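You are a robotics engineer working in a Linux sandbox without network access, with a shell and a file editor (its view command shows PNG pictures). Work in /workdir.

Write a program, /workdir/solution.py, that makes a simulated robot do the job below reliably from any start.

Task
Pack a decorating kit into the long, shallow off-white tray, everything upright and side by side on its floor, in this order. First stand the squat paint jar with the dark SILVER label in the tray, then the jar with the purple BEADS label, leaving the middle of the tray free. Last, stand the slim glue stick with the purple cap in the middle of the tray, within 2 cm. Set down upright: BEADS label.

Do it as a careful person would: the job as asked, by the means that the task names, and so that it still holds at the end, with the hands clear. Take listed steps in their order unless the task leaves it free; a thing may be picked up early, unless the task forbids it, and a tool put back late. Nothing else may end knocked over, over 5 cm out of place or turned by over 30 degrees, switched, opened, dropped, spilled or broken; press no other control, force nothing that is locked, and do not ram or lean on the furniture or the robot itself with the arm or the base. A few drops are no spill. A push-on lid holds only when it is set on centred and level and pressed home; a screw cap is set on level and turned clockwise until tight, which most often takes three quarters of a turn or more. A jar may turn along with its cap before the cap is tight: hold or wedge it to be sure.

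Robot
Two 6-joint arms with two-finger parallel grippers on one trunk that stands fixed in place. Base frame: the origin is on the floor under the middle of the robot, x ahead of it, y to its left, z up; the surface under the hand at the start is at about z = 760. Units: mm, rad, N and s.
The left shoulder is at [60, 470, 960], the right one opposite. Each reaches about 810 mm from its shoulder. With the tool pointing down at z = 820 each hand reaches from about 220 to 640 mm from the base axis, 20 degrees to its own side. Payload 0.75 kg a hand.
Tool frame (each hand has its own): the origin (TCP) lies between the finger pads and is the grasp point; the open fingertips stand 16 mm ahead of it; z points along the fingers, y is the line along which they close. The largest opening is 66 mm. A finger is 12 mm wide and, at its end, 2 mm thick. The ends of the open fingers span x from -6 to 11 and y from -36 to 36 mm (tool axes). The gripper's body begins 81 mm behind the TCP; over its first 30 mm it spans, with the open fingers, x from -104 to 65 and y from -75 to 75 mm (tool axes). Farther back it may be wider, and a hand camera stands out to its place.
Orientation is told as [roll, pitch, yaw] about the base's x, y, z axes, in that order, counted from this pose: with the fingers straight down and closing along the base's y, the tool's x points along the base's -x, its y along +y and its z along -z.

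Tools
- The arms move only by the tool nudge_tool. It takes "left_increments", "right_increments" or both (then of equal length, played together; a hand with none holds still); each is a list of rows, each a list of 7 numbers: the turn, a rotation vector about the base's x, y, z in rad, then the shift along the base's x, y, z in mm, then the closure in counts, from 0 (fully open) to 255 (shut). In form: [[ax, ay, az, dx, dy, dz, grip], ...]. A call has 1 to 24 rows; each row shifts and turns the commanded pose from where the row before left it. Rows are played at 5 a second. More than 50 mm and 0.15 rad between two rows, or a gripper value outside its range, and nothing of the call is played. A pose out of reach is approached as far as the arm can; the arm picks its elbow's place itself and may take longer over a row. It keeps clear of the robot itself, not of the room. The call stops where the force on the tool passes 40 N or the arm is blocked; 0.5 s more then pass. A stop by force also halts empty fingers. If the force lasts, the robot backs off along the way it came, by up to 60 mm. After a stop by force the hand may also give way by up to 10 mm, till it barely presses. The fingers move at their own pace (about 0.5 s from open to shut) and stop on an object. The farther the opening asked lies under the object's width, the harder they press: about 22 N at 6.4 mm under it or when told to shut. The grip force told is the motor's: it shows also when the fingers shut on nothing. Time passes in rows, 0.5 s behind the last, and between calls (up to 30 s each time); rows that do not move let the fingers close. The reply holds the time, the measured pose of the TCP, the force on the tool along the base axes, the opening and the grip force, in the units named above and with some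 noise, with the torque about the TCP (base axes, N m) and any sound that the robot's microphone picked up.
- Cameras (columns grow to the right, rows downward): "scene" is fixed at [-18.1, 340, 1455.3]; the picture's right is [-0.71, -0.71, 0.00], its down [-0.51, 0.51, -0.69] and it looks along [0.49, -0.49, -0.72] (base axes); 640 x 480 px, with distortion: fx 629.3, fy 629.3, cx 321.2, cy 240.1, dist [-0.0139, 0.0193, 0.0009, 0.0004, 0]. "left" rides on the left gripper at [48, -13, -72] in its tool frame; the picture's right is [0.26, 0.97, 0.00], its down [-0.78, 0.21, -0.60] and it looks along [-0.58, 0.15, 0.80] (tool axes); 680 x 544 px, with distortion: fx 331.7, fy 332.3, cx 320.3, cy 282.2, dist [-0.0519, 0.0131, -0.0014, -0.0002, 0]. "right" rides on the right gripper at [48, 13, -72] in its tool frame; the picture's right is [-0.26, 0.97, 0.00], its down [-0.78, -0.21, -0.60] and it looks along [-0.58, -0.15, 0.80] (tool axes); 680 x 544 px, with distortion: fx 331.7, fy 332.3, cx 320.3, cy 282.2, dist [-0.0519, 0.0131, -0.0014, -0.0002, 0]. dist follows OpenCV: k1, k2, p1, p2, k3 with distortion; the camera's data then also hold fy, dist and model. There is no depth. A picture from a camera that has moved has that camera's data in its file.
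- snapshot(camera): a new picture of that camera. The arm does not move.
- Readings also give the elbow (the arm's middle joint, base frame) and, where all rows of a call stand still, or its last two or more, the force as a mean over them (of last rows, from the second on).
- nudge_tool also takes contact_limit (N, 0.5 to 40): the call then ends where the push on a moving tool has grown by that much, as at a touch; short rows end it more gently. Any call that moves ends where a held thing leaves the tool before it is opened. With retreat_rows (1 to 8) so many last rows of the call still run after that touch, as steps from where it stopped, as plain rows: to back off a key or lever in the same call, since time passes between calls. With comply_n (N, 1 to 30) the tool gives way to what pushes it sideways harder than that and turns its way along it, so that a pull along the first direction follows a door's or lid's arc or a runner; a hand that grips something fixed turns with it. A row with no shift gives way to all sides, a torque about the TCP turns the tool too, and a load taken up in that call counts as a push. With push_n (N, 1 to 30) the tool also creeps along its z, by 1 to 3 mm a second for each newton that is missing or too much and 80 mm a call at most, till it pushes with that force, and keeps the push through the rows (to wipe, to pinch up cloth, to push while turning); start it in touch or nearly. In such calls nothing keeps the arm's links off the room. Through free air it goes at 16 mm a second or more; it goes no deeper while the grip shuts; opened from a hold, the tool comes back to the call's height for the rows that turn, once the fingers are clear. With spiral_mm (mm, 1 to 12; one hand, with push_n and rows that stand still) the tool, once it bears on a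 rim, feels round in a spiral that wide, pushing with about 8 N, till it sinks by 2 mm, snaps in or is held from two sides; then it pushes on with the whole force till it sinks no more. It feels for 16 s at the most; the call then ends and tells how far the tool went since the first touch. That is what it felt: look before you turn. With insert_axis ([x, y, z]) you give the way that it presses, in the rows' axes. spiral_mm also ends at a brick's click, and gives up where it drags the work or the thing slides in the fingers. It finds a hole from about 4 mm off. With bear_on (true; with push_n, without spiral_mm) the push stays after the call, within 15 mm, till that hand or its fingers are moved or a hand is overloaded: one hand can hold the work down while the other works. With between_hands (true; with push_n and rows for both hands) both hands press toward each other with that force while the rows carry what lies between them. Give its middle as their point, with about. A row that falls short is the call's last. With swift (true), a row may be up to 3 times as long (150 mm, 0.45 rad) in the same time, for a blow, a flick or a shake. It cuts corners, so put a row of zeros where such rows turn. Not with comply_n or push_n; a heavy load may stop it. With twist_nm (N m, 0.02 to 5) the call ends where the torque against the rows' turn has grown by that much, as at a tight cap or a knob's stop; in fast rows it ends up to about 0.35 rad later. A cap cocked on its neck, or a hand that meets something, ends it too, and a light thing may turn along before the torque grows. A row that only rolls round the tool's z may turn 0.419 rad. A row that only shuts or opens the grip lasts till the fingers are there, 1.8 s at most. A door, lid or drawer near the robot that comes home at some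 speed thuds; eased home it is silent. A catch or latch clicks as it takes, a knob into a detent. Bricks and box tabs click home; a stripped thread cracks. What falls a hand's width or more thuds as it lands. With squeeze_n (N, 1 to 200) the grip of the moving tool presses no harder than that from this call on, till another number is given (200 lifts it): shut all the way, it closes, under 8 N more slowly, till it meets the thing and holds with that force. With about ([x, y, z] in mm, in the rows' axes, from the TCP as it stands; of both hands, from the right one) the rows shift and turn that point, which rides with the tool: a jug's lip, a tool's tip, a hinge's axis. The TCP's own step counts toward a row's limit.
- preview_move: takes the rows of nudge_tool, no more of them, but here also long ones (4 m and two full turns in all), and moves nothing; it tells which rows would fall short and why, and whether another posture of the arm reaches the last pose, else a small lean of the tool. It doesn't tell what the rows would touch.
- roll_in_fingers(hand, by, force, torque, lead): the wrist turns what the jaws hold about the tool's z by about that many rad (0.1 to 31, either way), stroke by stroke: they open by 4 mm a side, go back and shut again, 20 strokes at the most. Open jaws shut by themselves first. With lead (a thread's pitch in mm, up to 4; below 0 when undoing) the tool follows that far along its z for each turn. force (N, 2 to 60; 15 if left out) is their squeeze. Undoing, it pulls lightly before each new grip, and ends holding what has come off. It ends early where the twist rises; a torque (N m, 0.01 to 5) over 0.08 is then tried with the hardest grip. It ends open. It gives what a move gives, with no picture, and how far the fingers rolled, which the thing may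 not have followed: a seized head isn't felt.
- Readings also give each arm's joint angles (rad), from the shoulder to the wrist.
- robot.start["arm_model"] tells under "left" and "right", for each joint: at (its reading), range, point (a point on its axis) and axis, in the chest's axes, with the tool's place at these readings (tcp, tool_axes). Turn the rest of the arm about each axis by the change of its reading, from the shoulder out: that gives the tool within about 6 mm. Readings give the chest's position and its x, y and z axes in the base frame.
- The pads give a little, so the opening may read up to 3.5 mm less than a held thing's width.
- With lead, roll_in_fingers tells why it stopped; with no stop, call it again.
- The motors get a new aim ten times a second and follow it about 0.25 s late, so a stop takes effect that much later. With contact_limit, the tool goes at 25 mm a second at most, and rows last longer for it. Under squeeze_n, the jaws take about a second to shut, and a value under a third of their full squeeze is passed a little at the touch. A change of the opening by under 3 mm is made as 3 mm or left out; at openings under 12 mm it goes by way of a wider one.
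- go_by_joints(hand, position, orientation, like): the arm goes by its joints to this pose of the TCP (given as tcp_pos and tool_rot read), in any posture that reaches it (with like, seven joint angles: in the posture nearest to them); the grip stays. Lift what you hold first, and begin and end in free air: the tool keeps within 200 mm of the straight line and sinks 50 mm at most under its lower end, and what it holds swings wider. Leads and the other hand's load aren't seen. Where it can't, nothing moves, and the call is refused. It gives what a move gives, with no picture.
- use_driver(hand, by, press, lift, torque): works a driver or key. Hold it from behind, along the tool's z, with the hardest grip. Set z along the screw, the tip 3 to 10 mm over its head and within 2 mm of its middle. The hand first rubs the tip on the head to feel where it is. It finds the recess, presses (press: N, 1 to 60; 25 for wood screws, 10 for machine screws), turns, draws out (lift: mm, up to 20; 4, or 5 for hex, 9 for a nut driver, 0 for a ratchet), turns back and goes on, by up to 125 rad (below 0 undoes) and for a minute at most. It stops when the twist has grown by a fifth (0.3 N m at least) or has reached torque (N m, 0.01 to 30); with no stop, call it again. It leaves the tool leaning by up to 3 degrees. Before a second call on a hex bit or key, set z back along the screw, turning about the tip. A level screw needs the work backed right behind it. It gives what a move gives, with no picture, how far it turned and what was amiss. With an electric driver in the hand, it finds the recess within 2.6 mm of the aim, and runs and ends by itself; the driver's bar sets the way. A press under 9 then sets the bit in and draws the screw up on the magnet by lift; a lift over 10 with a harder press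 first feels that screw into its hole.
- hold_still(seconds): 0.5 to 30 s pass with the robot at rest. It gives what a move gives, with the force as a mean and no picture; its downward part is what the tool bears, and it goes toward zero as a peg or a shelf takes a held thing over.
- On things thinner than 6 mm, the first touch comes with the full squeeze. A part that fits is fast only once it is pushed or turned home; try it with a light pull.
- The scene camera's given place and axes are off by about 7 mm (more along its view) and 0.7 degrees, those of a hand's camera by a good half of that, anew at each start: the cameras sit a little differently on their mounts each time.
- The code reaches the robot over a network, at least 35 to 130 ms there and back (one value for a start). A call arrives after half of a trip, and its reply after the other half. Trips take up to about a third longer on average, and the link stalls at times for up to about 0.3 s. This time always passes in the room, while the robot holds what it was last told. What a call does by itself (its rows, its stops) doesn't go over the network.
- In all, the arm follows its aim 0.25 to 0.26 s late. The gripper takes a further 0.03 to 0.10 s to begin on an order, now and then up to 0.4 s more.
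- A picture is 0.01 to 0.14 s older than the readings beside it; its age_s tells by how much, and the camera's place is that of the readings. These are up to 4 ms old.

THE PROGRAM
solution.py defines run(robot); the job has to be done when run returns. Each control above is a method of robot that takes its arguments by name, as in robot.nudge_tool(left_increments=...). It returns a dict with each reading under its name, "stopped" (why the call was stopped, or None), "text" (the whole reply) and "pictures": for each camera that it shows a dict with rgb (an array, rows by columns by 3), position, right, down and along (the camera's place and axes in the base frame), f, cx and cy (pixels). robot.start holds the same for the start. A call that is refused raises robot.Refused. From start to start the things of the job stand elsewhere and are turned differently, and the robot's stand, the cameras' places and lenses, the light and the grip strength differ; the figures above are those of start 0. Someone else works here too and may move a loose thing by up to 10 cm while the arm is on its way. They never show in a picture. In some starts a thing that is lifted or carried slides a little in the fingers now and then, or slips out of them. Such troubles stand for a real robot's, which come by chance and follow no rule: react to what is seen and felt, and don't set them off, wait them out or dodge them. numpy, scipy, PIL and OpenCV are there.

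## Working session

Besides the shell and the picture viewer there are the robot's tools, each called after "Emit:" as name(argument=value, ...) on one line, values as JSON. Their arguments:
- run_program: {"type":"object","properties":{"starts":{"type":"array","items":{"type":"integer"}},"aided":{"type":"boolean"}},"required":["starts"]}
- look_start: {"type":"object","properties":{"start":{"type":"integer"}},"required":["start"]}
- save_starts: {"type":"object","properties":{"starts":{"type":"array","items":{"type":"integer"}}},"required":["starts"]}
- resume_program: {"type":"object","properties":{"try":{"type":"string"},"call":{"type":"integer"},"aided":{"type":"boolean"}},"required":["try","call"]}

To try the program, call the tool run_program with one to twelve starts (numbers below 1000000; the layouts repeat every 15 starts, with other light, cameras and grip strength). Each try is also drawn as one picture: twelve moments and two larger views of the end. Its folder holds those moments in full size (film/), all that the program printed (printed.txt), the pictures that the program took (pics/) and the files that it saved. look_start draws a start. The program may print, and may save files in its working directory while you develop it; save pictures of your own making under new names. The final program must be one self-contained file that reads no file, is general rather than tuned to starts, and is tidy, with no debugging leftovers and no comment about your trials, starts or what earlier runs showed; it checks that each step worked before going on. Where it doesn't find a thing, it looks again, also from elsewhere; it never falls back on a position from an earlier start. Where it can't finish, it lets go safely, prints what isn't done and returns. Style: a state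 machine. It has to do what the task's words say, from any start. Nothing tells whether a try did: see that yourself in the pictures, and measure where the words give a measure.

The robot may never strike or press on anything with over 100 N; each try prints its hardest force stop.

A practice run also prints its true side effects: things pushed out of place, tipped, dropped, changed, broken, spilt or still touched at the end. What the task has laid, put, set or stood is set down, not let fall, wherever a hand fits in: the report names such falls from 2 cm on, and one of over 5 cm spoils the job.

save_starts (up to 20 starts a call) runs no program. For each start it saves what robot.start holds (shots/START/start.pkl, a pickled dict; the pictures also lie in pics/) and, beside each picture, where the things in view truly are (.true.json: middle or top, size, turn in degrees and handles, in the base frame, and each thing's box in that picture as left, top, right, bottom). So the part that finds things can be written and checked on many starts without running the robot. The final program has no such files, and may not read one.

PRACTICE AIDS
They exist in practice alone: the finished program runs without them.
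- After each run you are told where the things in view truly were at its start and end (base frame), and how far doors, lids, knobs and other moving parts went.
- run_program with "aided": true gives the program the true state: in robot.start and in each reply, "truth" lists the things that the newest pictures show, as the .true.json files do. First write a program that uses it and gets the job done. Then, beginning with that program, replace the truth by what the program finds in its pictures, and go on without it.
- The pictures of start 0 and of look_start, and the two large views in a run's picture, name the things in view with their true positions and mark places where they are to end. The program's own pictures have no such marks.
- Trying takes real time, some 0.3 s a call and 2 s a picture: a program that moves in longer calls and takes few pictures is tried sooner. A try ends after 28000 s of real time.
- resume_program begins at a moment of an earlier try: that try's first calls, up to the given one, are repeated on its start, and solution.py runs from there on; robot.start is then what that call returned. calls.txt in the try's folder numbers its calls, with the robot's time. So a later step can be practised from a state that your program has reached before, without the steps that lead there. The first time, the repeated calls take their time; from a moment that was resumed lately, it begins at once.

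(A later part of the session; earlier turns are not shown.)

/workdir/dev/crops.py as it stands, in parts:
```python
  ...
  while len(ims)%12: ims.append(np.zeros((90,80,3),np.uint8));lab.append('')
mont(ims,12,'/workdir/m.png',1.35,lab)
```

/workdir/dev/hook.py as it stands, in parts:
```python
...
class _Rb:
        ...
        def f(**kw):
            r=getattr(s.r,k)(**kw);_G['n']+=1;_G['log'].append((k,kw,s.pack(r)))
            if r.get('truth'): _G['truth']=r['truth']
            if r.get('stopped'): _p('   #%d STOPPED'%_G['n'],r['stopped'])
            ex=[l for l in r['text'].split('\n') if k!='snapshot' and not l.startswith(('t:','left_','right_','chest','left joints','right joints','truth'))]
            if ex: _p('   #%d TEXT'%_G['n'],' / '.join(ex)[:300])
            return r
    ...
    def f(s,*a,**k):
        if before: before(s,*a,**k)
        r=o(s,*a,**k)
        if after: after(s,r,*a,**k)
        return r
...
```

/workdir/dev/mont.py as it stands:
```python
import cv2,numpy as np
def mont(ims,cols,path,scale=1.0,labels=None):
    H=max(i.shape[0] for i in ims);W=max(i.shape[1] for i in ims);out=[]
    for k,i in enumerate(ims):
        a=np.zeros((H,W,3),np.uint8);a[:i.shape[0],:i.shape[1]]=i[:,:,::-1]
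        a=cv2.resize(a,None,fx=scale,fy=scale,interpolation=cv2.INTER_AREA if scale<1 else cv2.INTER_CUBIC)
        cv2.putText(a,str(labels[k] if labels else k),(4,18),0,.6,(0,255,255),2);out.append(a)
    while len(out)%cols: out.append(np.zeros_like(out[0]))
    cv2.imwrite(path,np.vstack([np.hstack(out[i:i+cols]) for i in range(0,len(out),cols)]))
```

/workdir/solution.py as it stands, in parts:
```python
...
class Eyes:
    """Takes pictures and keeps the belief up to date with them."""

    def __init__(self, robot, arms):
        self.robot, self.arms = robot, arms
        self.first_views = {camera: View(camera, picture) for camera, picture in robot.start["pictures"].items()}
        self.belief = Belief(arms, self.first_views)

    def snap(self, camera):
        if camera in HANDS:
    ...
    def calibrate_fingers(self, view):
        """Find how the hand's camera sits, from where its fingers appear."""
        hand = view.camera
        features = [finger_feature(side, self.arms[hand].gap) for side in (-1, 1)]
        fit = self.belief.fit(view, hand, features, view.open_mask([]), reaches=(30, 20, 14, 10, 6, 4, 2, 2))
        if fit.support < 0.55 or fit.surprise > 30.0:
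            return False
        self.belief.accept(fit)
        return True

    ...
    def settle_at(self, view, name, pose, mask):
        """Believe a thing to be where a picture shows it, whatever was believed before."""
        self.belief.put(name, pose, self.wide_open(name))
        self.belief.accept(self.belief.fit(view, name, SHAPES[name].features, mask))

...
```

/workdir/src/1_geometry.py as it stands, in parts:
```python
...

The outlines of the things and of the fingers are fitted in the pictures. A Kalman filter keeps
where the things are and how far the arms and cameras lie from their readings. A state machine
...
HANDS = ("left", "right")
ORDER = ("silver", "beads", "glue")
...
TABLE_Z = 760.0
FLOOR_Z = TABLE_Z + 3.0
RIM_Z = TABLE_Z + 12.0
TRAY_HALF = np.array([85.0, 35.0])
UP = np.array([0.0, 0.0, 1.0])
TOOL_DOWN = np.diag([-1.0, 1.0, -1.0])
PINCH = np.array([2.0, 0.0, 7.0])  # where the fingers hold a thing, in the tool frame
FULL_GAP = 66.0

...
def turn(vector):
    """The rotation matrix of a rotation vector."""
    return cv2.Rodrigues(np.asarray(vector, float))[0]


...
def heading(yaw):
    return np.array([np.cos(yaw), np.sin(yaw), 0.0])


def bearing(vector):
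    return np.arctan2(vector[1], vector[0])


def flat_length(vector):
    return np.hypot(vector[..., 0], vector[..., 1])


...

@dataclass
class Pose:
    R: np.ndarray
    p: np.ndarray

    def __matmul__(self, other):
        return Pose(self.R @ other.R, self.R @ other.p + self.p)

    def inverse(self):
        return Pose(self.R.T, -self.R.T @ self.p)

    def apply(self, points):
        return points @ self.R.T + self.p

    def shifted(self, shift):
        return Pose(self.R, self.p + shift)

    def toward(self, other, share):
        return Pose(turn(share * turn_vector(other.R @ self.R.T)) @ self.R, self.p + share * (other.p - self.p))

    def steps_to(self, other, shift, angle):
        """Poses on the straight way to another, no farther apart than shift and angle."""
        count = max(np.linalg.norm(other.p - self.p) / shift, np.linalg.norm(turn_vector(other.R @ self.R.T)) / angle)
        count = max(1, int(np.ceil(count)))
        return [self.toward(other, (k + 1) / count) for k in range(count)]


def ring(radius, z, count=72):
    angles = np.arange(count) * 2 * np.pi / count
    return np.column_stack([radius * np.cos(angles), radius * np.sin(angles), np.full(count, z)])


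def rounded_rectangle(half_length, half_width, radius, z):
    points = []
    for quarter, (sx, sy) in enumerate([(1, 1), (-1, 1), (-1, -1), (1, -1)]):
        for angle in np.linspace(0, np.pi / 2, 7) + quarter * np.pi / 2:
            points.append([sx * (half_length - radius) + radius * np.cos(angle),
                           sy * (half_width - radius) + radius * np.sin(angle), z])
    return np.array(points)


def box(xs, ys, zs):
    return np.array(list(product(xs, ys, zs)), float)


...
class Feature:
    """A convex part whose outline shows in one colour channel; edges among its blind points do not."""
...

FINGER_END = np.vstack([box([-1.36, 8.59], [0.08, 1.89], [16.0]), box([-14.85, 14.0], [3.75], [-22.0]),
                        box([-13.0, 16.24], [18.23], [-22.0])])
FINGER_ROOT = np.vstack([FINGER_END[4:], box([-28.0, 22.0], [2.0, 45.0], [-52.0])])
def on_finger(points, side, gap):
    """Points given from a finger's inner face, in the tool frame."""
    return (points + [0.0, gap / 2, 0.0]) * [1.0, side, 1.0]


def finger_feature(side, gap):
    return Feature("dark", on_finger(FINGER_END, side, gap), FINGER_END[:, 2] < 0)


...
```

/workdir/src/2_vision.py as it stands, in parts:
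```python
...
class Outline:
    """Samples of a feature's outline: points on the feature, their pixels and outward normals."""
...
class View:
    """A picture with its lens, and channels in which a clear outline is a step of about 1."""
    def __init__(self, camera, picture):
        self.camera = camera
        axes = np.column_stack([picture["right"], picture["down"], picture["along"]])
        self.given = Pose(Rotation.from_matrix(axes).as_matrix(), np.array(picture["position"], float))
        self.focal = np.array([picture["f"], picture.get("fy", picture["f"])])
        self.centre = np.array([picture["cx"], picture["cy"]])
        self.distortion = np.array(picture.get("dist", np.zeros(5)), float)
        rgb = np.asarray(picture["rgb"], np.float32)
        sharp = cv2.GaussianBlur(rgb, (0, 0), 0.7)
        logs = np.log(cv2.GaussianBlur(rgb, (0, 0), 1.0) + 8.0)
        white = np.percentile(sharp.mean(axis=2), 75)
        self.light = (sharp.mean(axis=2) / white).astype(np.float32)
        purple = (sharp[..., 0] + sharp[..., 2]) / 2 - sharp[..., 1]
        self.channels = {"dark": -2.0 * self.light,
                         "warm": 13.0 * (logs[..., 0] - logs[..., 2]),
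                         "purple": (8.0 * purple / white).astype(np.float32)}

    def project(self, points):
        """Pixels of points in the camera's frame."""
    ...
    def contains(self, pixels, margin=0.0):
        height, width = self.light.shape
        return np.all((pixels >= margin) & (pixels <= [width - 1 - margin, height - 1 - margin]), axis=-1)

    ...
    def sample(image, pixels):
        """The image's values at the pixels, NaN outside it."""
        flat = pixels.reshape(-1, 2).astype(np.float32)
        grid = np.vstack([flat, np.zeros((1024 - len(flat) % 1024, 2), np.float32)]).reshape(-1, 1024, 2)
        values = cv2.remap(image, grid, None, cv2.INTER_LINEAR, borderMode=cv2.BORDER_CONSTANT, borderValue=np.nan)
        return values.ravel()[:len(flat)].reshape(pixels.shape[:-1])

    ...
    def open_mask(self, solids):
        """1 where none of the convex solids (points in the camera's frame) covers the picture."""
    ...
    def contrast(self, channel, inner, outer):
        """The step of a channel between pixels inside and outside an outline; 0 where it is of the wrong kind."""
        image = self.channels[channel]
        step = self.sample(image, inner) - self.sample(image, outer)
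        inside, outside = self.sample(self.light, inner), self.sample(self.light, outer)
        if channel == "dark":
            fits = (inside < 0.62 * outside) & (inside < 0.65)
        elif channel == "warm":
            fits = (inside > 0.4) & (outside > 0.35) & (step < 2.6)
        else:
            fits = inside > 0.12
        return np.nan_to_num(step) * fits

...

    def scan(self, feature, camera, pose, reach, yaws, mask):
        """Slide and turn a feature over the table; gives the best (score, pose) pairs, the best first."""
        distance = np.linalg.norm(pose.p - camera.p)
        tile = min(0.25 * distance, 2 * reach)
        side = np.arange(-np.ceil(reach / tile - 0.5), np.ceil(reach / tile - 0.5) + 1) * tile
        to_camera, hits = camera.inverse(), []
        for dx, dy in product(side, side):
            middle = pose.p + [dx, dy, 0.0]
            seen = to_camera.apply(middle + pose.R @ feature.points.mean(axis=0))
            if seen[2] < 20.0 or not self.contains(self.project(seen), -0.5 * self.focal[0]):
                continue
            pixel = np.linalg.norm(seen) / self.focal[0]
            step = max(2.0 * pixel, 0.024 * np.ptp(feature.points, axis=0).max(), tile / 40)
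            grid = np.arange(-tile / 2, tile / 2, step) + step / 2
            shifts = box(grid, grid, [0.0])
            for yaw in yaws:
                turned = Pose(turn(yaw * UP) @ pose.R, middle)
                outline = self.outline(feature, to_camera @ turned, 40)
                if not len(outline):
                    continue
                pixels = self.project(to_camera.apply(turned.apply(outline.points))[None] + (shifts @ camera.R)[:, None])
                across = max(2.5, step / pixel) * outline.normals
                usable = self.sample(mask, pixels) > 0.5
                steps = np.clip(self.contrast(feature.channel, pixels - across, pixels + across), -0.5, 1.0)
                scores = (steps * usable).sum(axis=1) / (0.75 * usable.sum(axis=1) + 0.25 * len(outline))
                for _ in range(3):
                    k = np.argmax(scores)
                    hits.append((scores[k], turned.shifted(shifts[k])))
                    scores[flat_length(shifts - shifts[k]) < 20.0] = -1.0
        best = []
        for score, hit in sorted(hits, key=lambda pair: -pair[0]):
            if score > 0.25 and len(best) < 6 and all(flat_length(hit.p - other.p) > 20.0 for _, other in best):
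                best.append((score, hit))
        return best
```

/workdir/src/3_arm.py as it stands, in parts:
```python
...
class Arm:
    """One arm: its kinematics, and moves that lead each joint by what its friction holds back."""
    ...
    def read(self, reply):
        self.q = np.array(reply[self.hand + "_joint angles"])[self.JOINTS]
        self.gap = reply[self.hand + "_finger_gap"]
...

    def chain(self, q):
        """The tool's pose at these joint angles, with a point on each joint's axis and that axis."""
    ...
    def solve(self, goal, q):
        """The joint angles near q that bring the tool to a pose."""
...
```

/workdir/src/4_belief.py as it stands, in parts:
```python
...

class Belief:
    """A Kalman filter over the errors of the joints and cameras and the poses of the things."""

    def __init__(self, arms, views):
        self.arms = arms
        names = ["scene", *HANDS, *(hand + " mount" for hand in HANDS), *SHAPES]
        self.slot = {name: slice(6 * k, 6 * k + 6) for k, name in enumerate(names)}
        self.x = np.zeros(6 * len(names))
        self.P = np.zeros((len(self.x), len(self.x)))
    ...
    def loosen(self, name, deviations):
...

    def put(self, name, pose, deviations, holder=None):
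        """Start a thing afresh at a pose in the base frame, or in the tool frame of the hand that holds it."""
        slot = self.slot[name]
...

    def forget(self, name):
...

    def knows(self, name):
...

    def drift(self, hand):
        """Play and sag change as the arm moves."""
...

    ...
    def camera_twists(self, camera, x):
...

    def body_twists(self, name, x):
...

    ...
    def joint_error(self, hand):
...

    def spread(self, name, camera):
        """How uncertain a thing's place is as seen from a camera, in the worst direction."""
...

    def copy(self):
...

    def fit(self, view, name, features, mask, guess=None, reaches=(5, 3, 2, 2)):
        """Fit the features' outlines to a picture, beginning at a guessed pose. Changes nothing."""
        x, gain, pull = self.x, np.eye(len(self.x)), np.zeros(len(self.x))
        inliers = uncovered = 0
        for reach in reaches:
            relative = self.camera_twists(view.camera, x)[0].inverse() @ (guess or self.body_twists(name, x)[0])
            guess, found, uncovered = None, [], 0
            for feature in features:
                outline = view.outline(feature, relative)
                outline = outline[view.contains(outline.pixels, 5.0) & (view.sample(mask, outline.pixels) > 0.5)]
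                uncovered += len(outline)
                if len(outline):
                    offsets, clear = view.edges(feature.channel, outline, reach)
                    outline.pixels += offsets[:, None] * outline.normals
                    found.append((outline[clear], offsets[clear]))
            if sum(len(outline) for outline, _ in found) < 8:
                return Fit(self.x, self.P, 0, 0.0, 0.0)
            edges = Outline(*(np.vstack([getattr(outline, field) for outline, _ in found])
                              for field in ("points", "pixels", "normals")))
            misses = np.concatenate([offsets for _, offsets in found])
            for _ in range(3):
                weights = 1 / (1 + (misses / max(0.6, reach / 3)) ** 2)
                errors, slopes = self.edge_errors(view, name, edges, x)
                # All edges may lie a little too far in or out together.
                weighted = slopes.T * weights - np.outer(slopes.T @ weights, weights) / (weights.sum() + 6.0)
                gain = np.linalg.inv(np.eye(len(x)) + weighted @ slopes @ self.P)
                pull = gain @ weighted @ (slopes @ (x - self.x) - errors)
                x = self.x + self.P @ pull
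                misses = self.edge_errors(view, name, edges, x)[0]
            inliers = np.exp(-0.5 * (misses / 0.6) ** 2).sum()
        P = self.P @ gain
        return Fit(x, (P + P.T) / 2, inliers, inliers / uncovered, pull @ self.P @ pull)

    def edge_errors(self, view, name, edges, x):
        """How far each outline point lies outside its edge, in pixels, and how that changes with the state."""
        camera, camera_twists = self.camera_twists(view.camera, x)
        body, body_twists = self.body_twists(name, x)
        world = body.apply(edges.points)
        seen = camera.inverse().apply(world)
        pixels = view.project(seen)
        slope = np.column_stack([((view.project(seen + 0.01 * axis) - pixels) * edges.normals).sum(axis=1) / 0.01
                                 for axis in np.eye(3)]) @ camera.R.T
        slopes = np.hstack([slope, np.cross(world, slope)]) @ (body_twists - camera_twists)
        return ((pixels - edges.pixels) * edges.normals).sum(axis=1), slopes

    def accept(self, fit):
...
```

View /workdir/m2.png

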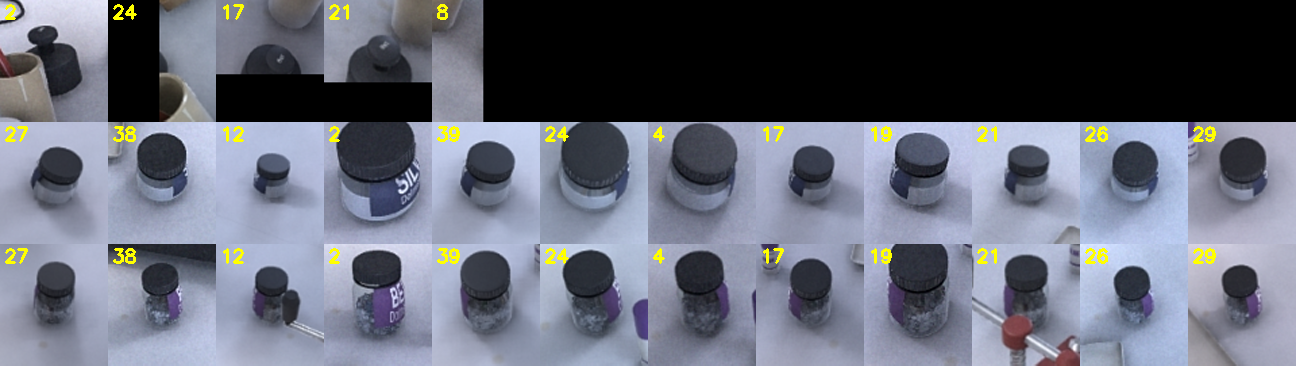

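```bash
cd /workdir && mkdir -p old && cp -r src old/src_draft && python3 - <<'E'
p='src/1_geometry.py';s=open(p).read()
s=s.replace('''FLOOR_Z = TABLE_Z + 3.0
RIM_Z = TABLE_Z + 12.0
''','''FLOOR_Z = TABLE_Z + 4.0
''')
s=s.replace('''TOOL_DOWN = np.diag([-1.0, 1.0, -1.0])
''','''TOOL_DOWN = np.diag([-1.0, 1.0, -1.0])
LYING = np.array([[0.0, 0.0, 1.0], [0.0, 1.0, 0.0], [-1.0, 0.0, 0.0]])  # a thing on its side, its top toward +x
''')
s=s.replace('''    def toward(self, other, share):''','''    def tilt(self):
        return np.arccos(np.clip(self.R[2, 2], -1.0, 1.0))

    def toward(self, other, share):''')
s=s.replace('''def ring(radius''','''def upright(foot):
    return Pose(np.eye(3), np.array(foot, float))


def is_lying(pose):
    return pose.tilt() > 0.8


def ring(radius''')
a=s.index('@dataclass\nclass Shape');b=s.index('FINGER_END =')
s=s[:a]+'''@dataclass
class Shape:
    """A thing, with its origin in the middle of its foot."""
    feature: Feature
    body: np.ndarray
    radius: float
    height: float
    label_top: float = 0.0
    grip_z: float = 0.0
    grip_width: float = 0.0
    seat: float = 0.0  # how far from the middle of the tray it is to stand
    seat_z: float = FLOOR_Z  # the height of its foot there


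def cap_feature(channel, radius, low, high, chamfer, low_edge_shows):
    points = np.vstack([ring(radius, low), ring(radius, high - chamfer), ring(radius - chamfer, high)])
    return Feature(channel, points, (points[:, 2] == low) & (not low_edge_shows))


def jar_shape(radius, lid_radius, height, seat, seat_z):
    lid = cap_feature("dark", lid_radius, height - 13.0, height, 0.8, False)
    body = np.vstack([ring(radius - 3, 0.0, 24), ring(radius, 4.0, 24), ring(radius, height - 22, 24),
                      ring(lid_radius, height, 24)])
    return Shape(lid, body, radius, height, height - 22.0, height - 6.5, 2 * lid_radius, seat, seat_z)


def stick_shape():
    cap = cap_feature("purple", 12.1, 59.3, 96.6, 2.0, True)
    return Shape(cap, np.vstack([ring(12.4, 0.0, 16), ring(12.4, 96.6, 16)]), 12.4, 96.6, 55.0, 85.0, 24.2)


def tray_shape():
    points = np.vstack([rounded_rectangle(85.3, 35.4, 9.2, 10.8), rounded_rectangle(80.5, 31.1, 7.2, 1.9)])
    return Shape(Feature("warm", points, np.zeros(len(points), bool)), points, 92.0, 12.0)


# The SILVER jar is as wide as the tray, so its foot comes to rest where the floor curves up into the walls.
SHAPES = {"silver": jar_shape(32.0, 29.7, 63.2, 48.0, FLOOR_Z + 3.0), "beads": jar_shape(28.0, 25.8, 81.0, 50.5, FLOOR_Z),
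          "glue": stick_shape(), "tray": tray_shape()}

'''+s[b:]
open(p,'w').write(s)

p='src/2_vision.py';s=open(p).read()
a=s.index('    def scan(')
s=s[:a]+'''    def scan(self, feature, camera, pose, reach, yaws, mask):
        """Slide and turn a feature over the table; gives the best (score, pose) pairs, the best first."""
        centre = feature.points.mean(axis=0)
        tile = min(0.25 * np.linalg.norm(pose.apply(centre) - camera.p), 2 * reach)
        side = np.arange(-np.ceil(reach / tile - 0.5), np.ceil(reach / tile - 0.5) + 1) * tile
        to_camera, hits = camera.inverse(), []
        for dx, dy in product(side, side):
            middle = pose.apply(centre) + [dx, dy, 0.0]
            seen = to_camera.apply(middle)
            if seen[2] < 20.0 or not self.contains(self.project(seen), -0.3 * self.focal[0]):
                continue
            pixel = np.linalg.norm(seen) / self.focal[0]
            step = max(2.0 * pixel, 0.024 * np.ptp(feature.points, axis=0).max(), tile / 40)
            grid = np.arange(-tile / 2, tile / 2, step) + step / 2
            shifts = box(grid, grid, [0.0])
            for yaw in yaws:
                axes = turn(yaw * UP) @ pose.R
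                turned = Pose(axes, middle - axes @ centre)
                outline = self.outline(feature, to_camera @ turned, 40)
                if not len(outline):
                    continue
                pixels = self.project(to_camera.apply(turned.apply(outline.points))[None] + (shifts @ camera.R)[:, None])
                across = max(2.5, step / pixel) * outline.normals
                usable = self.sample(mask, pixels) > 0.5
                steps = np.clip(self.contrast(feature.channel, pixels - across, pixels + across), -0.5, 1.0)
                scores = (steps * usable).sum(axis=1) / (0.75 * usable.sum(axis=1) + 0.25 * len(outline))
                for _ in range(3):
                    k = np.argmax(scores)
                    hits.append((scores[k], turned.shifted(shifts[k])))
                    scores[flat_length(shifts - shifts[k]) < 20.0] = -1.0
        best = []
        for score, hit in sorted(hits, key=lambda pair: -pair[0]):
            if score > 0.25 and len(best) < 6 and all(flat_length(hit.apply(centre) - other.apply(centre)) > 20.0
                                                      or hit.R[:, 2] @ other.R[:, 2] < 0 for _, other in best):
                best.append((score, hit))
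        return best
'''
open(p,'w').write(s)

p='src/4_belief.py';s=open(p).read()
a=s.index('@dataclass\nclass Fit');b=s.index('class Belief')
s=s[:a]+'''@dataclass
class Fit:
    """The filter's state after fitting outlines, and how well they agree with the picture."""
    x: np.ndarray
    P: np.ndarray
    inliers: float = 0.0
    support: float = 0.0  # share of the uncovered outline that has its edge in place
    pinned: bool = False  # whether those edges face enough ways to fix the place
    surprise: float = 0.0  # squared distance from the state before, in standard deviations

    def merit(self):
        return self.support if self.inliers > 9.0 and self.surprise < 25.0 else 0.0


'''+s[b:]
a=s.index('    def fit(');b=s.index('    def edge_errors')
s=s[:a]+'''    def fit(self, view, name, features, mask, guess=None, reaches=(5, 3, 2, 2)):
        """Fit the features' outlines to a picture, beginning at a guessed pose. Changes nothing."""
        x = self.x
        for reach in reaches:
            relative = self.camera_twists(view.camera, x)[0].inverse() @ (guess or self.body_twists(name, x)[0])
            guess, expected, misses, clear = None, *view.measure(features, relative, mask, reach)
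            if clear.sum() < 8:
                return Fit(self.x, self.P)
            edges, misses = expected[clear], misses[clear]
            edges.pixels += misses[:, None] * edges.normals
            tolerance = np.hypot(0.6, 0.2 * view.focal[0] / relative.apply(edges.points)[:, 2])
            for _ in range(3):
                weights = 1 / (1 + (misses / np.maximum(tolerance, reach / 3)) ** 2)
                errors, slopes = self.edge_errors(view, name, edges, x)
                # All edges may lie a little too far in or out together.
                weighted = slopes.T * weights - np.outer(slopes.T @ weights, weights) / (weights.sum() + 6.0)
                gain = np.linalg.inv(np.eye(len(x)) + weighted @ slopes @ self.P)
                pull = gain @ weighted @ (slopes @ (x - self.x) - errors)
                x = self.x + self.P @ pull
                misses = self.edge_errors(view, name, edges, x)[0]
        agreement = np.exp(-0.5 * (misses / tolerance) ** 2)
        share, facing = agreement.sum() / len(expected), edges.normals.T * agreement @ edges.normals
        weakest = np.linalg.eigvals(np.linalg.solve(expected.normals.T @ expected.normals + 2.0 * np.eye(2),
                                                    facing + 2.0 * share * np.eye(2))).real.min()
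        P = self.P @ gain
        return Fit(x, (P + P.T) / 2, agreement.sum(), np.sqrt(share * weakest), np.linalg.eigvalsh(facing)[0] > 2.0,
                   pull @ self.P @ pull)

'''+s[b:]
open(p,'w').write(s)

p='src/2_vision.py';s=open(p).read()
s=s.replace('''    def scan(''','''    def uncovered(self, outline, mask):
        return outline[self.contains(outline.pixels, 5.0) & (self.sample(mask, outline.pixels) > 0.5)]

    def measure(self, features, pose, mask, reach):
        """The uncovered samples of the outlines of features of one channel, with their edges."""
        parts = [self.uncovered(self.outline(feature, pose), mask) for feature in features]
        outline = Outline(*(np.vstack([getattr(part, field) for part in parts]) for field in ("points", "pixels", "normals")))
        return outline, *self.edges(features[0].channel, outline, reach)

    def scan(''')
open(p,'w').write(s)
E
cat > src/5_eyes.py <<'E'


# ---------------------------------------------------------------- looking

SEEN, MOVED, HIDDEN, MISSING = "seen", "moved", "hidden", "missing"
TABLE_MIDDLE = np.array([450.0, 0.0, TABLE_Z])


class Eyes:
    """Takes pictures and keeps the belief up to date with them."""

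    def __init__(self, robot, arms):
        self.robot, self.arms = robot, arms
        self.first_views = {camera: View(camera, picture) for camera, picture in robot.start["pictures"].items()}
        self.belief = Belief(arms, self.first_views)
        self.lost_at = {}

    def snap(self, camera):
        if camera in HANDS:
            self.belief.drift(camera)
        return View(camera, self.robot.snapshot(camera=camera)["pictures"][camera])

    def lose(self, name):
        """Give up a thing's place, and keep it only as the place to search first."""
        self.lost_at[name] = self.belief.pose(name).apply(SHAPES[name].grip_z * UP)
        self.belief.forget(name)

    def robot_solids(self, hand, own_camera):
        arm, tool = self.arms[hand], self.belief.pose(hand)
        solids = [tool.apply(on_finger(part, side, arm.gap)) for part in (FINGER_END, FINGER_ROOT) for side in (-1, 1)]
        if own_camera:
            return solids
        solids.append(tool.apply(box([-45, 45], [-75, 75], [-60, -125])))
        solids.append(tool.apply(box([-104, 65], [-30, 30], [-75, -150])))
        joints = arm.chain(arm.q + self.belief.joint_error(hand))[1][[Arm.SHOULDER, Arm.ELBOW, Arm.WRIST]]
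        ends = [*joints, tool.apply(-120.0 * UP)]
        corners = box([-35, 35], [-35, 35], [-35, 35])
        return solids + [np.vstack([a + corners, b + corners]) for a, b in zip(ends, ends[1:])]

    def mask(self, view, skip):
        """The part of a picture that neither the robot nor the other known things cover."""
        belief = self.belief
        solids = [solid for hand in HANDS for solid in self.robot_solids(hand, hand == view.camera)]
        solids += [belief.pose(name).apply(SHAPES[name].body) for name in ORDER if name != skip and belief.knows(name)]
        to_camera = belief.camera(view.camera).inverse()
        return view.open_mask([to_camera.apply(solid) for solid in solids])

    def calibrate_fingers(self, view):
        """Find how the hand's camera sits, from where its fingers appear."""
        hand = view.camera
        features = [finger_feature(side, self.arms[hand].gap) for side in (-1, 1)]
        fit = self.belief.fit(view, hand, features, view.open_mask([]), reaches=(30, 20, 14, 10, 6, 4, 2, 2))
        if fit.support < 0.5 or fit.surprise > 30.0:
            return False
        self.belief.accept(fit)
        return True

    # finding things anew

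    def freedom(self, name, pose):
        """How far a newly found thing may be from a pose: on the bare table its height and tilt are known."""
        if name == "tray":
            return [40.0, 40.0, 0.0, 0.0, 0.0, 0.3]
        spin = 0.3 * is_lying(pose)
        if self.belief.knows("tray"):
            body = (self.belief.pose("tray").inverse() @ pose).apply(SHAPES[name].body)
            if np.all((body.min(axis=0)[:2] < TRAY_HALF) & (body.max(axis=0)[:2] > -TRAY_HALF)):
                return [40.0, 40.0, 6.0, 0.1, 0.1, spin]
        return [40.0, 40.0, 0.0, 0.0, 0.0, spin]

    def likeness(self, view, name, pose, mask):
        """How well a picture fits a thing apart from its outline: an even lid, and a patterned body under it."""
        shape, relative = SHAPES[name], self.belief.camera(view.camera).inverse() @ pose
        if name == "tray" or (name == "glue" and not is_lying(pose)):
            return 1.0
        side = np.array([shape.radius * heading(bearing(relative.inverse().p) + angle) + z * UP
                         for angle in np.linspace(-1.2, 1.2, 17) for z in np.linspace(3.0, shape.label_top, 12)])
        pixels = view.project(relative.apply(side))
        shows = view.sample(mask * view.open_mask([relative.apply(shape.feature.points)]), pixels) > 0.5
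        pattern = np.ptp(np.percentile(view.sample(view.light, pixels[shows]), [4, 96])) if shows.sum() > 25 else 0.2
        likeness = np.clip(pattern / 0.25, 0.3, 1.0)
        if name != "glue" and not is_lying(pose):
            top = np.vstack([ring(radius, shape.height, 12) for radius in (6.0, 13.0, 20.0)])
            lid = np.nan_to_num(view.sample(view.light, view.project(relative.apply(top))))
            likeness *= np.percentile(lid, 90) < 0.62 and np.ptp(np.percentile(lid, [10, 90])) < 0.12
        return likeness

    def candidates(self, view, name, around, reach, lying):
        """Poses in which a thing may stand or lie around a place, as (merit, pose)."""
        shape, trial, mask, found = SHAPES[name], self.belief.copy(), self.mask(view, name), []
        if lying:
            start = Pose(LYING, np.array([around[0] - shape.grip_z, around[1], TABLE_Z + shape.radius]))
            yaws = np.radians(np.arange(0, 360, 12))
        else:
            start = upright([around[0], around[1], TABLE_Z])
            yaws = np.radians(np.arange(0, 180, 6)) if name == "tray" else [0.0]
        for score, hit in view.scan(shape.feature, trial.camera(view.camera), start, reach, yaws, mask):
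            trial.x, trial.P = self.belief.x.copy(), self.belief.P.copy()
            trial.put(name, hit, self.freedom(name, hit))
            fit = trial.fit(view, name, [shape.feature], mask, reaches=(8, 5, 3, 2, 2))
            trial.accept(fit)
            pose = trial.pose(name)
            stretch = min(flat_length(pose.p - arm.shoulder) for arm in self.arms.values())
            if fit.pinned and fit.merit() and pose.p[0] > 100.0 and stretch < 760.0:
                nearness = min(1.0, (620.0 / stretch) ** 2)
                found.append((fit.merit() * min(1.0, score / 0.6) * nearness * self.likeness(view, name, pose, mask), pose))
        return found

    def settle(self, view, name, pose):
        """Believe a thing to be where a picture shows it, whatever was believed before."""
        self.belief.put(name, pose, self.freedom(name, pose))
        self.belief.accept(self.belief.fit(view, name, [SHAPES[name].feature], self.mask(view, name)))
        self.lost_at.pop(name, None)

    def discover(self, view, names):
        """Search a picture for things whose place is not known; gives the names of those found."""
        options, found = [], {}
        for name in names:
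            searches = [(TABLE_MIDDLE, 900.0, False)]
            if name in self.lost_at and name != "tray":
                searches.append((self.lost_at[name], 320.0, True))
            options += [(merit, name, pose) for search in searches for merit, pose in self.candidates(view, name, *search)]
        for merit, name, pose in sorted(options, key=lambda option: -option[0]):
            taken = name != "tray" and any(flat_length(pose.p - foot) < 30.0 for foot in found.values())
            if merit > (0.33 if name == "tray" else 0.45) and not taken and not self.belief.knows(name):
                self.settle(view, name, pose)
                found[name] = pose.p if name != "tray" else np.zeros(3)
        return set(found)

    # following known things

    def track(self, view, name):
        """Fit a known thing where it is expected, or else where someone may have moved it."""
        belief, feature = self.belief, SHAPES[name].feature
        camera, pose, mask = belief.camera(view.camera), belief.pose(name), self.mask(view, name)
        sight = camera.p - pose.apply(SHAPES[name].height * UP)
        slope = sight[2] / np.linalg.norm(sight)
        outline = view.outline(feature, camera.inverse() @ pose)
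        shown = len(view.uncovered(outline, mask))
        if slope < {"tray": 0.25, "glue": 0.0}.get(name, 0.33) or shown < max(14, 0.15 * len(outline)):
            return HIDDEN
        fits = [belief.fit(view, name, [feature], mask)]
        if fits[0].merit() < 0.7:
            reach = np.clip(3.0 * belief.spread(name, view.camera) / max(slope, 0.4), 10.0, 70.0)
            yaws = [-0.07, 0.0, 0.07] if name == "tray" or is_lying(pose) else [0.0]
            fits += [belief.fit(view, name, [feature], mask, hit, (8, 5, 3, 2, 2))
                     for _, hit in view.scan(feature, camera, pose, reach, yaws, mask)[:2]]
        best = max(fits, key=Fit.merit)
        if best.merit() > 0.45 and (best.pinned or belief.spread(name, view.camera) < 4.0):
            belief.accept(best)
            return SEEN if best.pinned else HIDDEN
        merit, found = max(self.candidates(view, name, pose.p, 130.0, False), key=lambda pair: pair[0], default=(0.0, None))
        if merit > 0.55:
            self.settle(view, name, found)
            return MOVED
        return MISSING if shown > 0.4 * len(outline) and best.merit() <= 0.45 else HIDDEN

    def track_held(self, view, name):
        """Fit the thing in the fingers, allowing for it to have slid or swung between them."""
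        belief, features, mask = self.belief, [SHAPES[name].feature], self.mask(view, name)
        belief.loosen(name, [0.3, 0.1, 0.3, 0.002, 0.004, 0.002])
        fit = belief.fit(view, name, features, mask, reaches=(10, 5, 3, 2))
        if fit.merit() > 0.6 and fit.surprise < 9.0:
            belief.accept(fit)
            return SEEN
        belief.loosen(name, [4.0, 0.3, 4.0, 0.01, 0.1, 0.02])
        pose = belief.pose(name)
        fit = max((belief.fit(view, name, features, mask, pose.shifted(-slide * UP), (16, 10, 5, 3, 2))
                   for slide in (0.0, 4.0, 8.0, 13.0, 19.0)), key=Fit.merit)
        if fit.merit() < 0.4:
            return MISSING
        belief.accept(fit)
        return MOVED

    def look(self, camera, skip=()):
        """Take a picture and fit the known things in it, the nearest first; tells how it went with each."""
        view, belief = self.snap(camera), self.belief
        results = dict.fromkeys(SHAPES, HIDDEN)
        names = [name for name in SHAPES if belief.knows(name) and name not in skip]
        for name in sorted(names, key=lambda name: np.linalg.norm(belief.pose(name).p - belief.camera(camera).p)):
            if belief.holder[name] == camera:
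                results[name] = self.track_held(view, name)
            elif not belief.holder[name]:
                results[name] = self.track(view, name)
        results.update(dict.fromkeys(self.discover(view, [name for name in SHAPES if not belief.knows(name)]), MOVED))
        return results
E
cat > dev/t_find.py <<'E'
import sys,pickle,json,time,glob
exec(''.join(open(f).read() for f in sorted(glob.glob('/workdir/src/[1-5]*.py'))))
np.set_printoptions(precision=0,suppress=True,linewidth=200)
NAMES=dict(silver='silver paint jar',beads='bead jar',glue='glue stick',tray='emblem tray')
class Rb: Refused=KeyError
oc=Eyes.candidates;C={}
def cand(s,v,n,*a): C[n]=oc(s,v,n,*a);return C[n]
Eyes.candidates=cand
for i in map(int,sys.argv[1:]):
    s=pickle.load(open(f'/workdir/shots/{i}/start.pkl','rb'));rb=Rb();rb.start=s
    T={t['name']:np.array(t['centre']) for t in json.load(open(f'/workdir/shots/{i%15}/pics/000_scene.true.json'))['things'] if 'centre' in t}
    T.update({t['name']:np.array(t['centre']) for t in json.load(open(f'/workdir/shots/{i}/pics/000_scene.true.json'))['things'] if 'centre' in t})
    e=Eyes(rb,{h:Arm(rb,h) for h in HANDS});V=e.first_views;t=time.time();ok=[e.calibrate_fingers(V[h]) for h in HANDS];e.discover(V['scene'],list(SHAPES));B=e.belief
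    out=f'{i}: {"" if all(ok) else ok}';bad=not all(ok)
    for n in SHAPES:
        g=[m for m,p in C[n] if flat_length(p.p-T[NAMES[n]])<40];f=[m for m,p in C[n] if flat_length(p.p-T[NAMES[n]])>=40]
        st='' if B.knows(n) and flat_length(B.pose(n).p-T[NAMES[n]])<40 else '!WRONG' if B.knows(n) else '!NONE'
        out+=f' {n[0]}{max(g,default=0):.2f}/{max(f,default=0):.2f}{st}';bad|=bool(st) or max(f,default=0)>.3 or max(g,default=0)<.5
    if bad: print(out,f'{time.time()-t:.0f}s',flush=True)
E
export OMP_NUM_THREADS=1 OPENBLAS_NUM_THREADS=1; (python3 dev/t_find.py $(seq 0 19) > /tmp/a.txt 2>&1 & python3 dev/t_find.py $(seq 20 39) > /tmp/b.txt 2>&1; wait); cat /tmp/a.txt /tmp/b.txt
```

```text
0:  s0.92/0.42 b0.98/0.37 g0.83/0.00 t0.96/0.00 7s
1:  s0.99/0.39 b0.98/0.38 g0.89/0.00 t0.70/0.00 7s
2:  s0.88/0.00 b0.92/0.00 g0.92/0.33 t0.42/0.00 8s
3:  s0.90/0.00 b0.91/0.35 g0.91/0.00 t0.55/0.00 8s
4:  s0.93/0.36 b0.87/0.38 g0.61/0.00 t0.76/0.00 7s
5:  s0.97/0.40 b0.98/0.43 g0.86/0.30 t0.56/0.00 7s
6:  s0.98/0.00 b0.96/0.37 g0.83/0.00 t0.77/0.00 8s
7:  s0.98/0.38 b0.98/0.40 g0.94/0.00 t0.90/0.00 7s
8:  s0.95/0.00 b0.98/0.38 g0.88/0.00 t0.62/0.00 7s
9:  s0.89/0.28 b0.93/0.31 g0.96/0.00 t0.59/0.00 7s
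10:  s0.97/0.00 b0.97/0.39 g0.95/0.00 t0.56/0.30 7s
11:  s0.99/0.31 b0.96/0.00 g0.89/0.00 t0.54/0.00 7s
12:  s0.99/0.33 b0.99/0.45 g0.84/0.44 t0.49/0.00 4s
13:  s0.97/0.00 b0.94/0.33 g0.93/0.33 t0.70/0.21 7s
14:  s0.98/0.38 b0.99/0.40 g0.95/0.00 t0.63/0.00 7s
15:  s0.97/0.00 b0.98/0.36 g0.84/0.00 t0.84/0.00 7s
16:  s0.96/0.00 b0.98/0.40 g0.76/0.00 t0.65/0.00 7s
17:  s0.99/0.00 b0.99/0.41 g0.91/0.31 t0.80/0.00 5s
18:  s0.95/0.33 b0.99/0.39 g0.85/0.00 t0.88/0.00 7s
19:  s0.98/0.00 b0.99/0.36 g0.87/0.00 t0.57/0.00 7s
20:  s0.99/0.32 b0.97/0.41 g0.81/0.00 t0.81/0.00 5s
21:  s0.97/0.00 b0.98/0.45 g0.74/0.00 t0.75/0.00 5s
22:  s0.00/0.00!NONE b0.98/0.00 g0.75/0.00 t0.68/0.00 7s
23:  s0.95/0.00 b0.98/0.42 g0.78/0.00 t0.39/0.00 5s
24:  s0.80/0.00 b0.86/0.37 g0.56/0.00 t0.60/0.29 7s
25:  s0.91/0.31 b0.97/0.48 g0.62/0.00 t0.60/0.26 5s
26:  s0.99/0.36 b0.97/0.40 g0.71/0.43 t0.50/0.00 5s
27:  s0.97/0.35 b0.99/0.44 g0.88/0.00 t0.78/0.00 5s
28:  s0.99/0.34 b0.99/0.41 g0.84/0.00 t0.75/0.00 7s
29:  s0.98/0.36 b0.99/0.38 g0.81/0.44 t0.60/0.00 5s
30:  s0.63/0.00 b0.00/0.60!WRONG g0.50/0.00 t0.61/0.17 9s
31:  s0.96/0.00 b0.98/0.40 g0.96/0.00 t0.52/0.00 9s
32:  s0.97/0.00 b0.96/0.38 g0.91/0.00 t0.90/0.00 8s
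33:  s0.99/0.31 b1.00/0.42 g0.81/0.00 t0.71/0.00 5s
34:  s0.96/0.67 b0.97/0.76 g0.63/0.54 t0.96/0.00 5s
35:  s0.94/0.40 b0.97/0.41 g0.81/0.34 t0.67/0.00 7s
36:  s0.95/0.00 b0.98/0.40 g0.94/0.00 t0.69/0.00 8s
37:  s0.96/0.31 b0.95/0.41 g0.88/0.00 t0.59/0.00 7s
38:  s1.00/0.00 b0.00/0.37!NONE g0.77/0.45 t0.76/0.00 5s
39:  s0.98/0.00 b0.98/0.41 g0.93/0.00 t0.45/0.00 7s
```

```bash
cd /workdir && cat > dev/t_cand.py <<'E'
import sys,pickle,json,time,glob
exec(''.join(open(f).read() for f in sorted(glob.glob('/workdir/src/[1-5]*.py'))))
np.set_printoptions(precision=0,suppress=True,linewidth=200)
class Rb: Refused=KeyError
ims=[]
for a in sys.argv[1:]:
    i,n=a.split(':')
    s=pickle.load(open(f'/workdir/shots/{i}/start.pkl','rb'));rb=Rb();rb.start=s
    e=Eyes(rb,{h:Arm(rb,h) for h in HANDS});v=e.first_views['scene'];B=e.belief;m=e.mask(v,n)
    c=e.candidates(v,n,TABLE_MIDDLE,900,False)
    print(a,[(round(float(sc),2),p.p[:2].round()) for sc,p in c])
    im=s['pictures']['scene']['rgb'].copy();im[m<.5]=im[m<.5]//4*3+np.array([30,0,0],np.uint8)
    for sc,p in c:
        o=v.outline(SHAPES[n].feature,B.camera('scene').inverse()@p)
        for u in o.pixels: im[int(np.clip(round(u[1]),0,479)),int(np.clip(round(u[0]),0,639))]=(0,255,0)
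        cv2.putText(im,'%.2f'%sc,tuple(o.pixels.min(0).astype(int)),0,.45,(255,255,0))
    ims.append(im)
from mont import mont
mont(ims,2,'/workdir/m.png',1,sys.argv[1:])
E
python3 dev/t_cand.py 30:beads 34:beads 34:glue 38:beads
```

```text
30:beads [(0.6, array([449., 169.])), (0.0, array([ 422., -104.]))]
34:beads [(0.97, array([429., -47.])), (0.41, array([435., 260.])), (0.76, array([ 164., -550.]))]
34:glue [(0.63, array([431.,  44.])), (0.54, array([ 612., -415.])), (0.47, array([ 582., -486.]))]
38:beads [(0.37, array([ 527., -161.])), (0.0, array([ 500., -630.])), (0.0, array([ 120., -797.]))]
```

View /workdir/m.png

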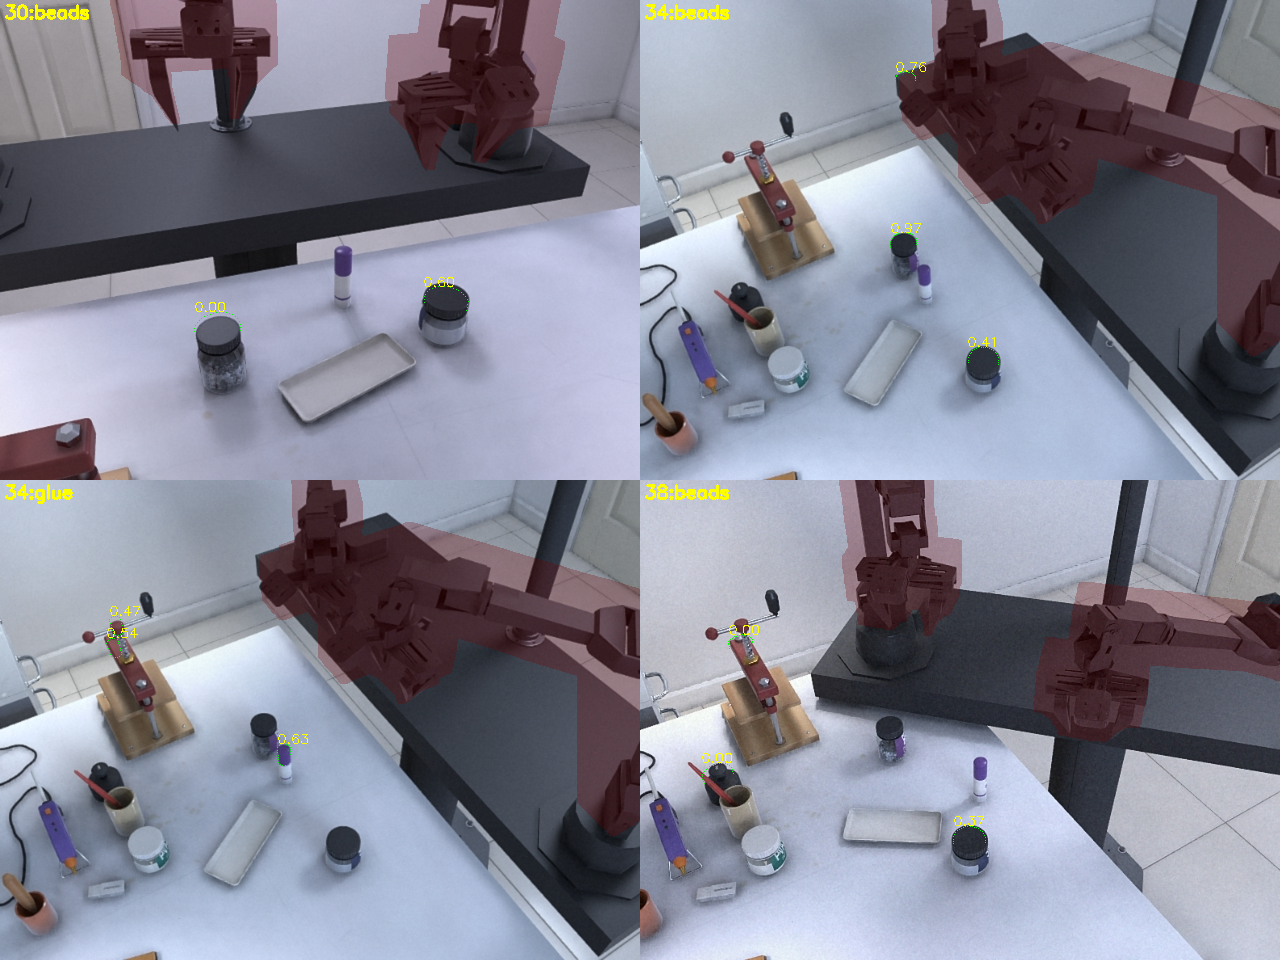

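```bash
cd /workdir && python3 - <<'E'
p='src/2_vision.py';s=open(p).read()
s=s.replace("purple = (sharp[..., 0] + sharp[..., 2]) / 2 - sharp[..., 1]","purple = np.minimum((sharp[..., 0] + sharp[..., 2]) / 2, sharp[..., 2]) - sharp[..., 1]")
s=s.replace("fits = (inside < 0.62 * outside) & (inside < 0.65)","fits = (inside < 0.72 * outside) & (inside < 0.72)")
s=s.replace("len(best) < 6 and all","len(best) < 10 and all")
open(p,'w').write(s)
p='src/5_eyes.py';s=open(p).read()
s=s.replace("np.percentile(lid, 90) < 0.62 and","np.percentile(lid, 90) < 0.72 and")
s=s.replace("pose.p[0] > 100.0 and stretch < 760.0","pose.p[0] > 150.0 and 170.0 < stretch < 760.0")
a=s.index('        options, found = [], {}');b=s.index('    # following known things')
s=s[:a]+'''        options, found = [], set()
        for name in names:
            searches = [(TABLE_MIDDLE, 900.0, False)]
            if name in self.lost_at and name != "tray":
                searches.append((self.lost_at[name], 320.0, True))
            options += [(merit, name, pose) for search in searches for merit, pose in self.candidates(view, name, *search)]
        for merit, name, pose in sorted(options, key=lambda option: -option[0]):
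            if merit < (0.33 if name == "tray" else 0.47) or name in found:
                continue
            top = (self.belief.camera(view.camera).inverse() @ pose).apply(SHAPES[name].feature.points)
            if np.mean(view.sample(self.mask(view, name), view.project(top)) > 0.5) > 0.3:
                self.settle(view, name, pose)
                found.add(name)
        return found

'''+s[b:]
open(p,'w').write(s)
E
cat > /tmp/d.py <<'E'
import sys,pickle,json,time,glob
exec(''.join(open(f).read() for f in sorted(glob.glob('/workdir/src/[1-5]*.py'))))
np.set_printoptions(precision=0,suppress=True,linewidth=200)
class Rb: Refused=KeyError
s=pickle.load(open(f'/workdir/shots/38/start.pkl','rb'));rb=Rb();rb.start=s
e=Eyes(rb,{h:Arm(rb,h) for h in HANDS});v=e.first_views['scene'];B=e.belief;m=e.mask(v,'beads')
for sc,h in v.scan(SHAPES['beads'].feature,B.camera('scene'),upright(TABLE_MIDDLE),900,[0],m):
    t=B.copy();t.put('beads',h,[40,40,0,0,0,0]);f=t.fit(v,'beads',[SHAPES['beads'].feature],m,reaches=(8,5,3,2,2));print(round(sc,2),h.p,f.inliers,f.support,f.pinned,f.surprise)
E
python3 /tmp/d.py
```

```text
1.0 [ 520. -164.  760.] 12.368918072341382 0.37065263000277426 True 0.08485212107780454
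0.8 [ 500. -633.  760.] 9.325197069287224 0.3387002288309849 True 0.006248155525620499
0.79 [-377.  385.  760.] 6.709482124571869 0.36849605044052136 False 0.07850462550545054
0.74 [-210. -345.  760.] 7.709916402286151 0.23963962086923446 False 0.026795570010579278
0.73 [ 132. -787.  760.] 9.324249011998017 0.33705708453062744 True 0.10065097126060918
0.68 [-210. -104.  760.] 8.166729918079314 0.18334322206130974 False 0.039461665901933674
0.64 [ 400. -861.  760.] 0.0 0.0 False 0.0
0.63 [ 206. -713.  760.] 4.893161438219857 0.1480690017863017 False 0.2781327429448093
0.63 [-384.  405.  760.] 6.155804405488801 0.3758983642325814 False 0.1002521836971486
0.63 [ 507. -780.  760.] 0.0 0.0 False 0.0
```

Emit:
save_starts(starts=[40,41,42,43,44,45,46,47,48,49,50,51,52,53,54,55,56,57,58,59])

```text
shots/40: start.pkl, pics/000_scene.true.json, pics/000_right.true.json, pics/000_left.true.json
shots/41: start.pkl, pics/000_scene.true.json, pics/000_right.true.json, pics/000_left.true.json
shots/42: start.pkl, pics/000_scene.true.json, pics/000_right.true.json, pics/000_left.true.json
shots/43: start.pkl, pics/000_scene.true.json, pics/000_right.true.json, pics/000_left.true.json
shots/44: start.pkl, pics/000_scene.true.json, pics/000_right.true.json, pics/000_left.true.json
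shots/45: start.pkl, pics/000_scene.true.json, pics/000_right.true.json, pics/000_left.true.json
shots/46: start.pkl, pics/000_scene.true.json, pics/000_right.true.json, pics/000_left.true.json
shots/47: start.pkl, pics/000_scene.true.json, pics/000_right.true.json, pics/000_left.true.json
shots/48: start.pkl, pics/000_scene.true.json, pics/000_right.true.json, pics/000_left.true.json
shots/49: start.pkl, pics/000_scene.true.json, pics/000_right.true.json, pics/000_left.true.json
shots/50: start.pkl, pics/000_scene.true.json, pics/000_right.true.json, pics/000_left.true.json
shots/51: start.pkl, pics/000_scene.true.json, pics/000_right.true.json, pics/000_left.true.json
shots/52: start.pkl, pics/000_scene.true.json, pics/000_right.true.json, pics/000_left.true.json
shots/53: start.pkl, pics/000_scene.true.json, pics/000_right.true.json, pics/000_left.true.json
shots/54: start.pkl, pics/000_scene.true.json, pics/000_right.true.json, pics/000_left.true.json
shots/55: start.pkl, pics/000_scene.true.json, pics/000_right.true.json, pics/000_left.true.json
shots/56: start.pkl, pics/000_scene.true.json, pics/000_right.true.json, pics/000_left.true.json
shots/57: start.pkl, pics/000_scene.true.json, pics/000_right.true.json, pics/000_left.true.json
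shots/58: start.pkl, pics/000_scene.true.json, pics/000_right.true.json, pics/000_left.true.json
shots/59: start.pkl, pics/000_scene.true.json, pics/000_right.true.json, pics/000_left.true.json
```

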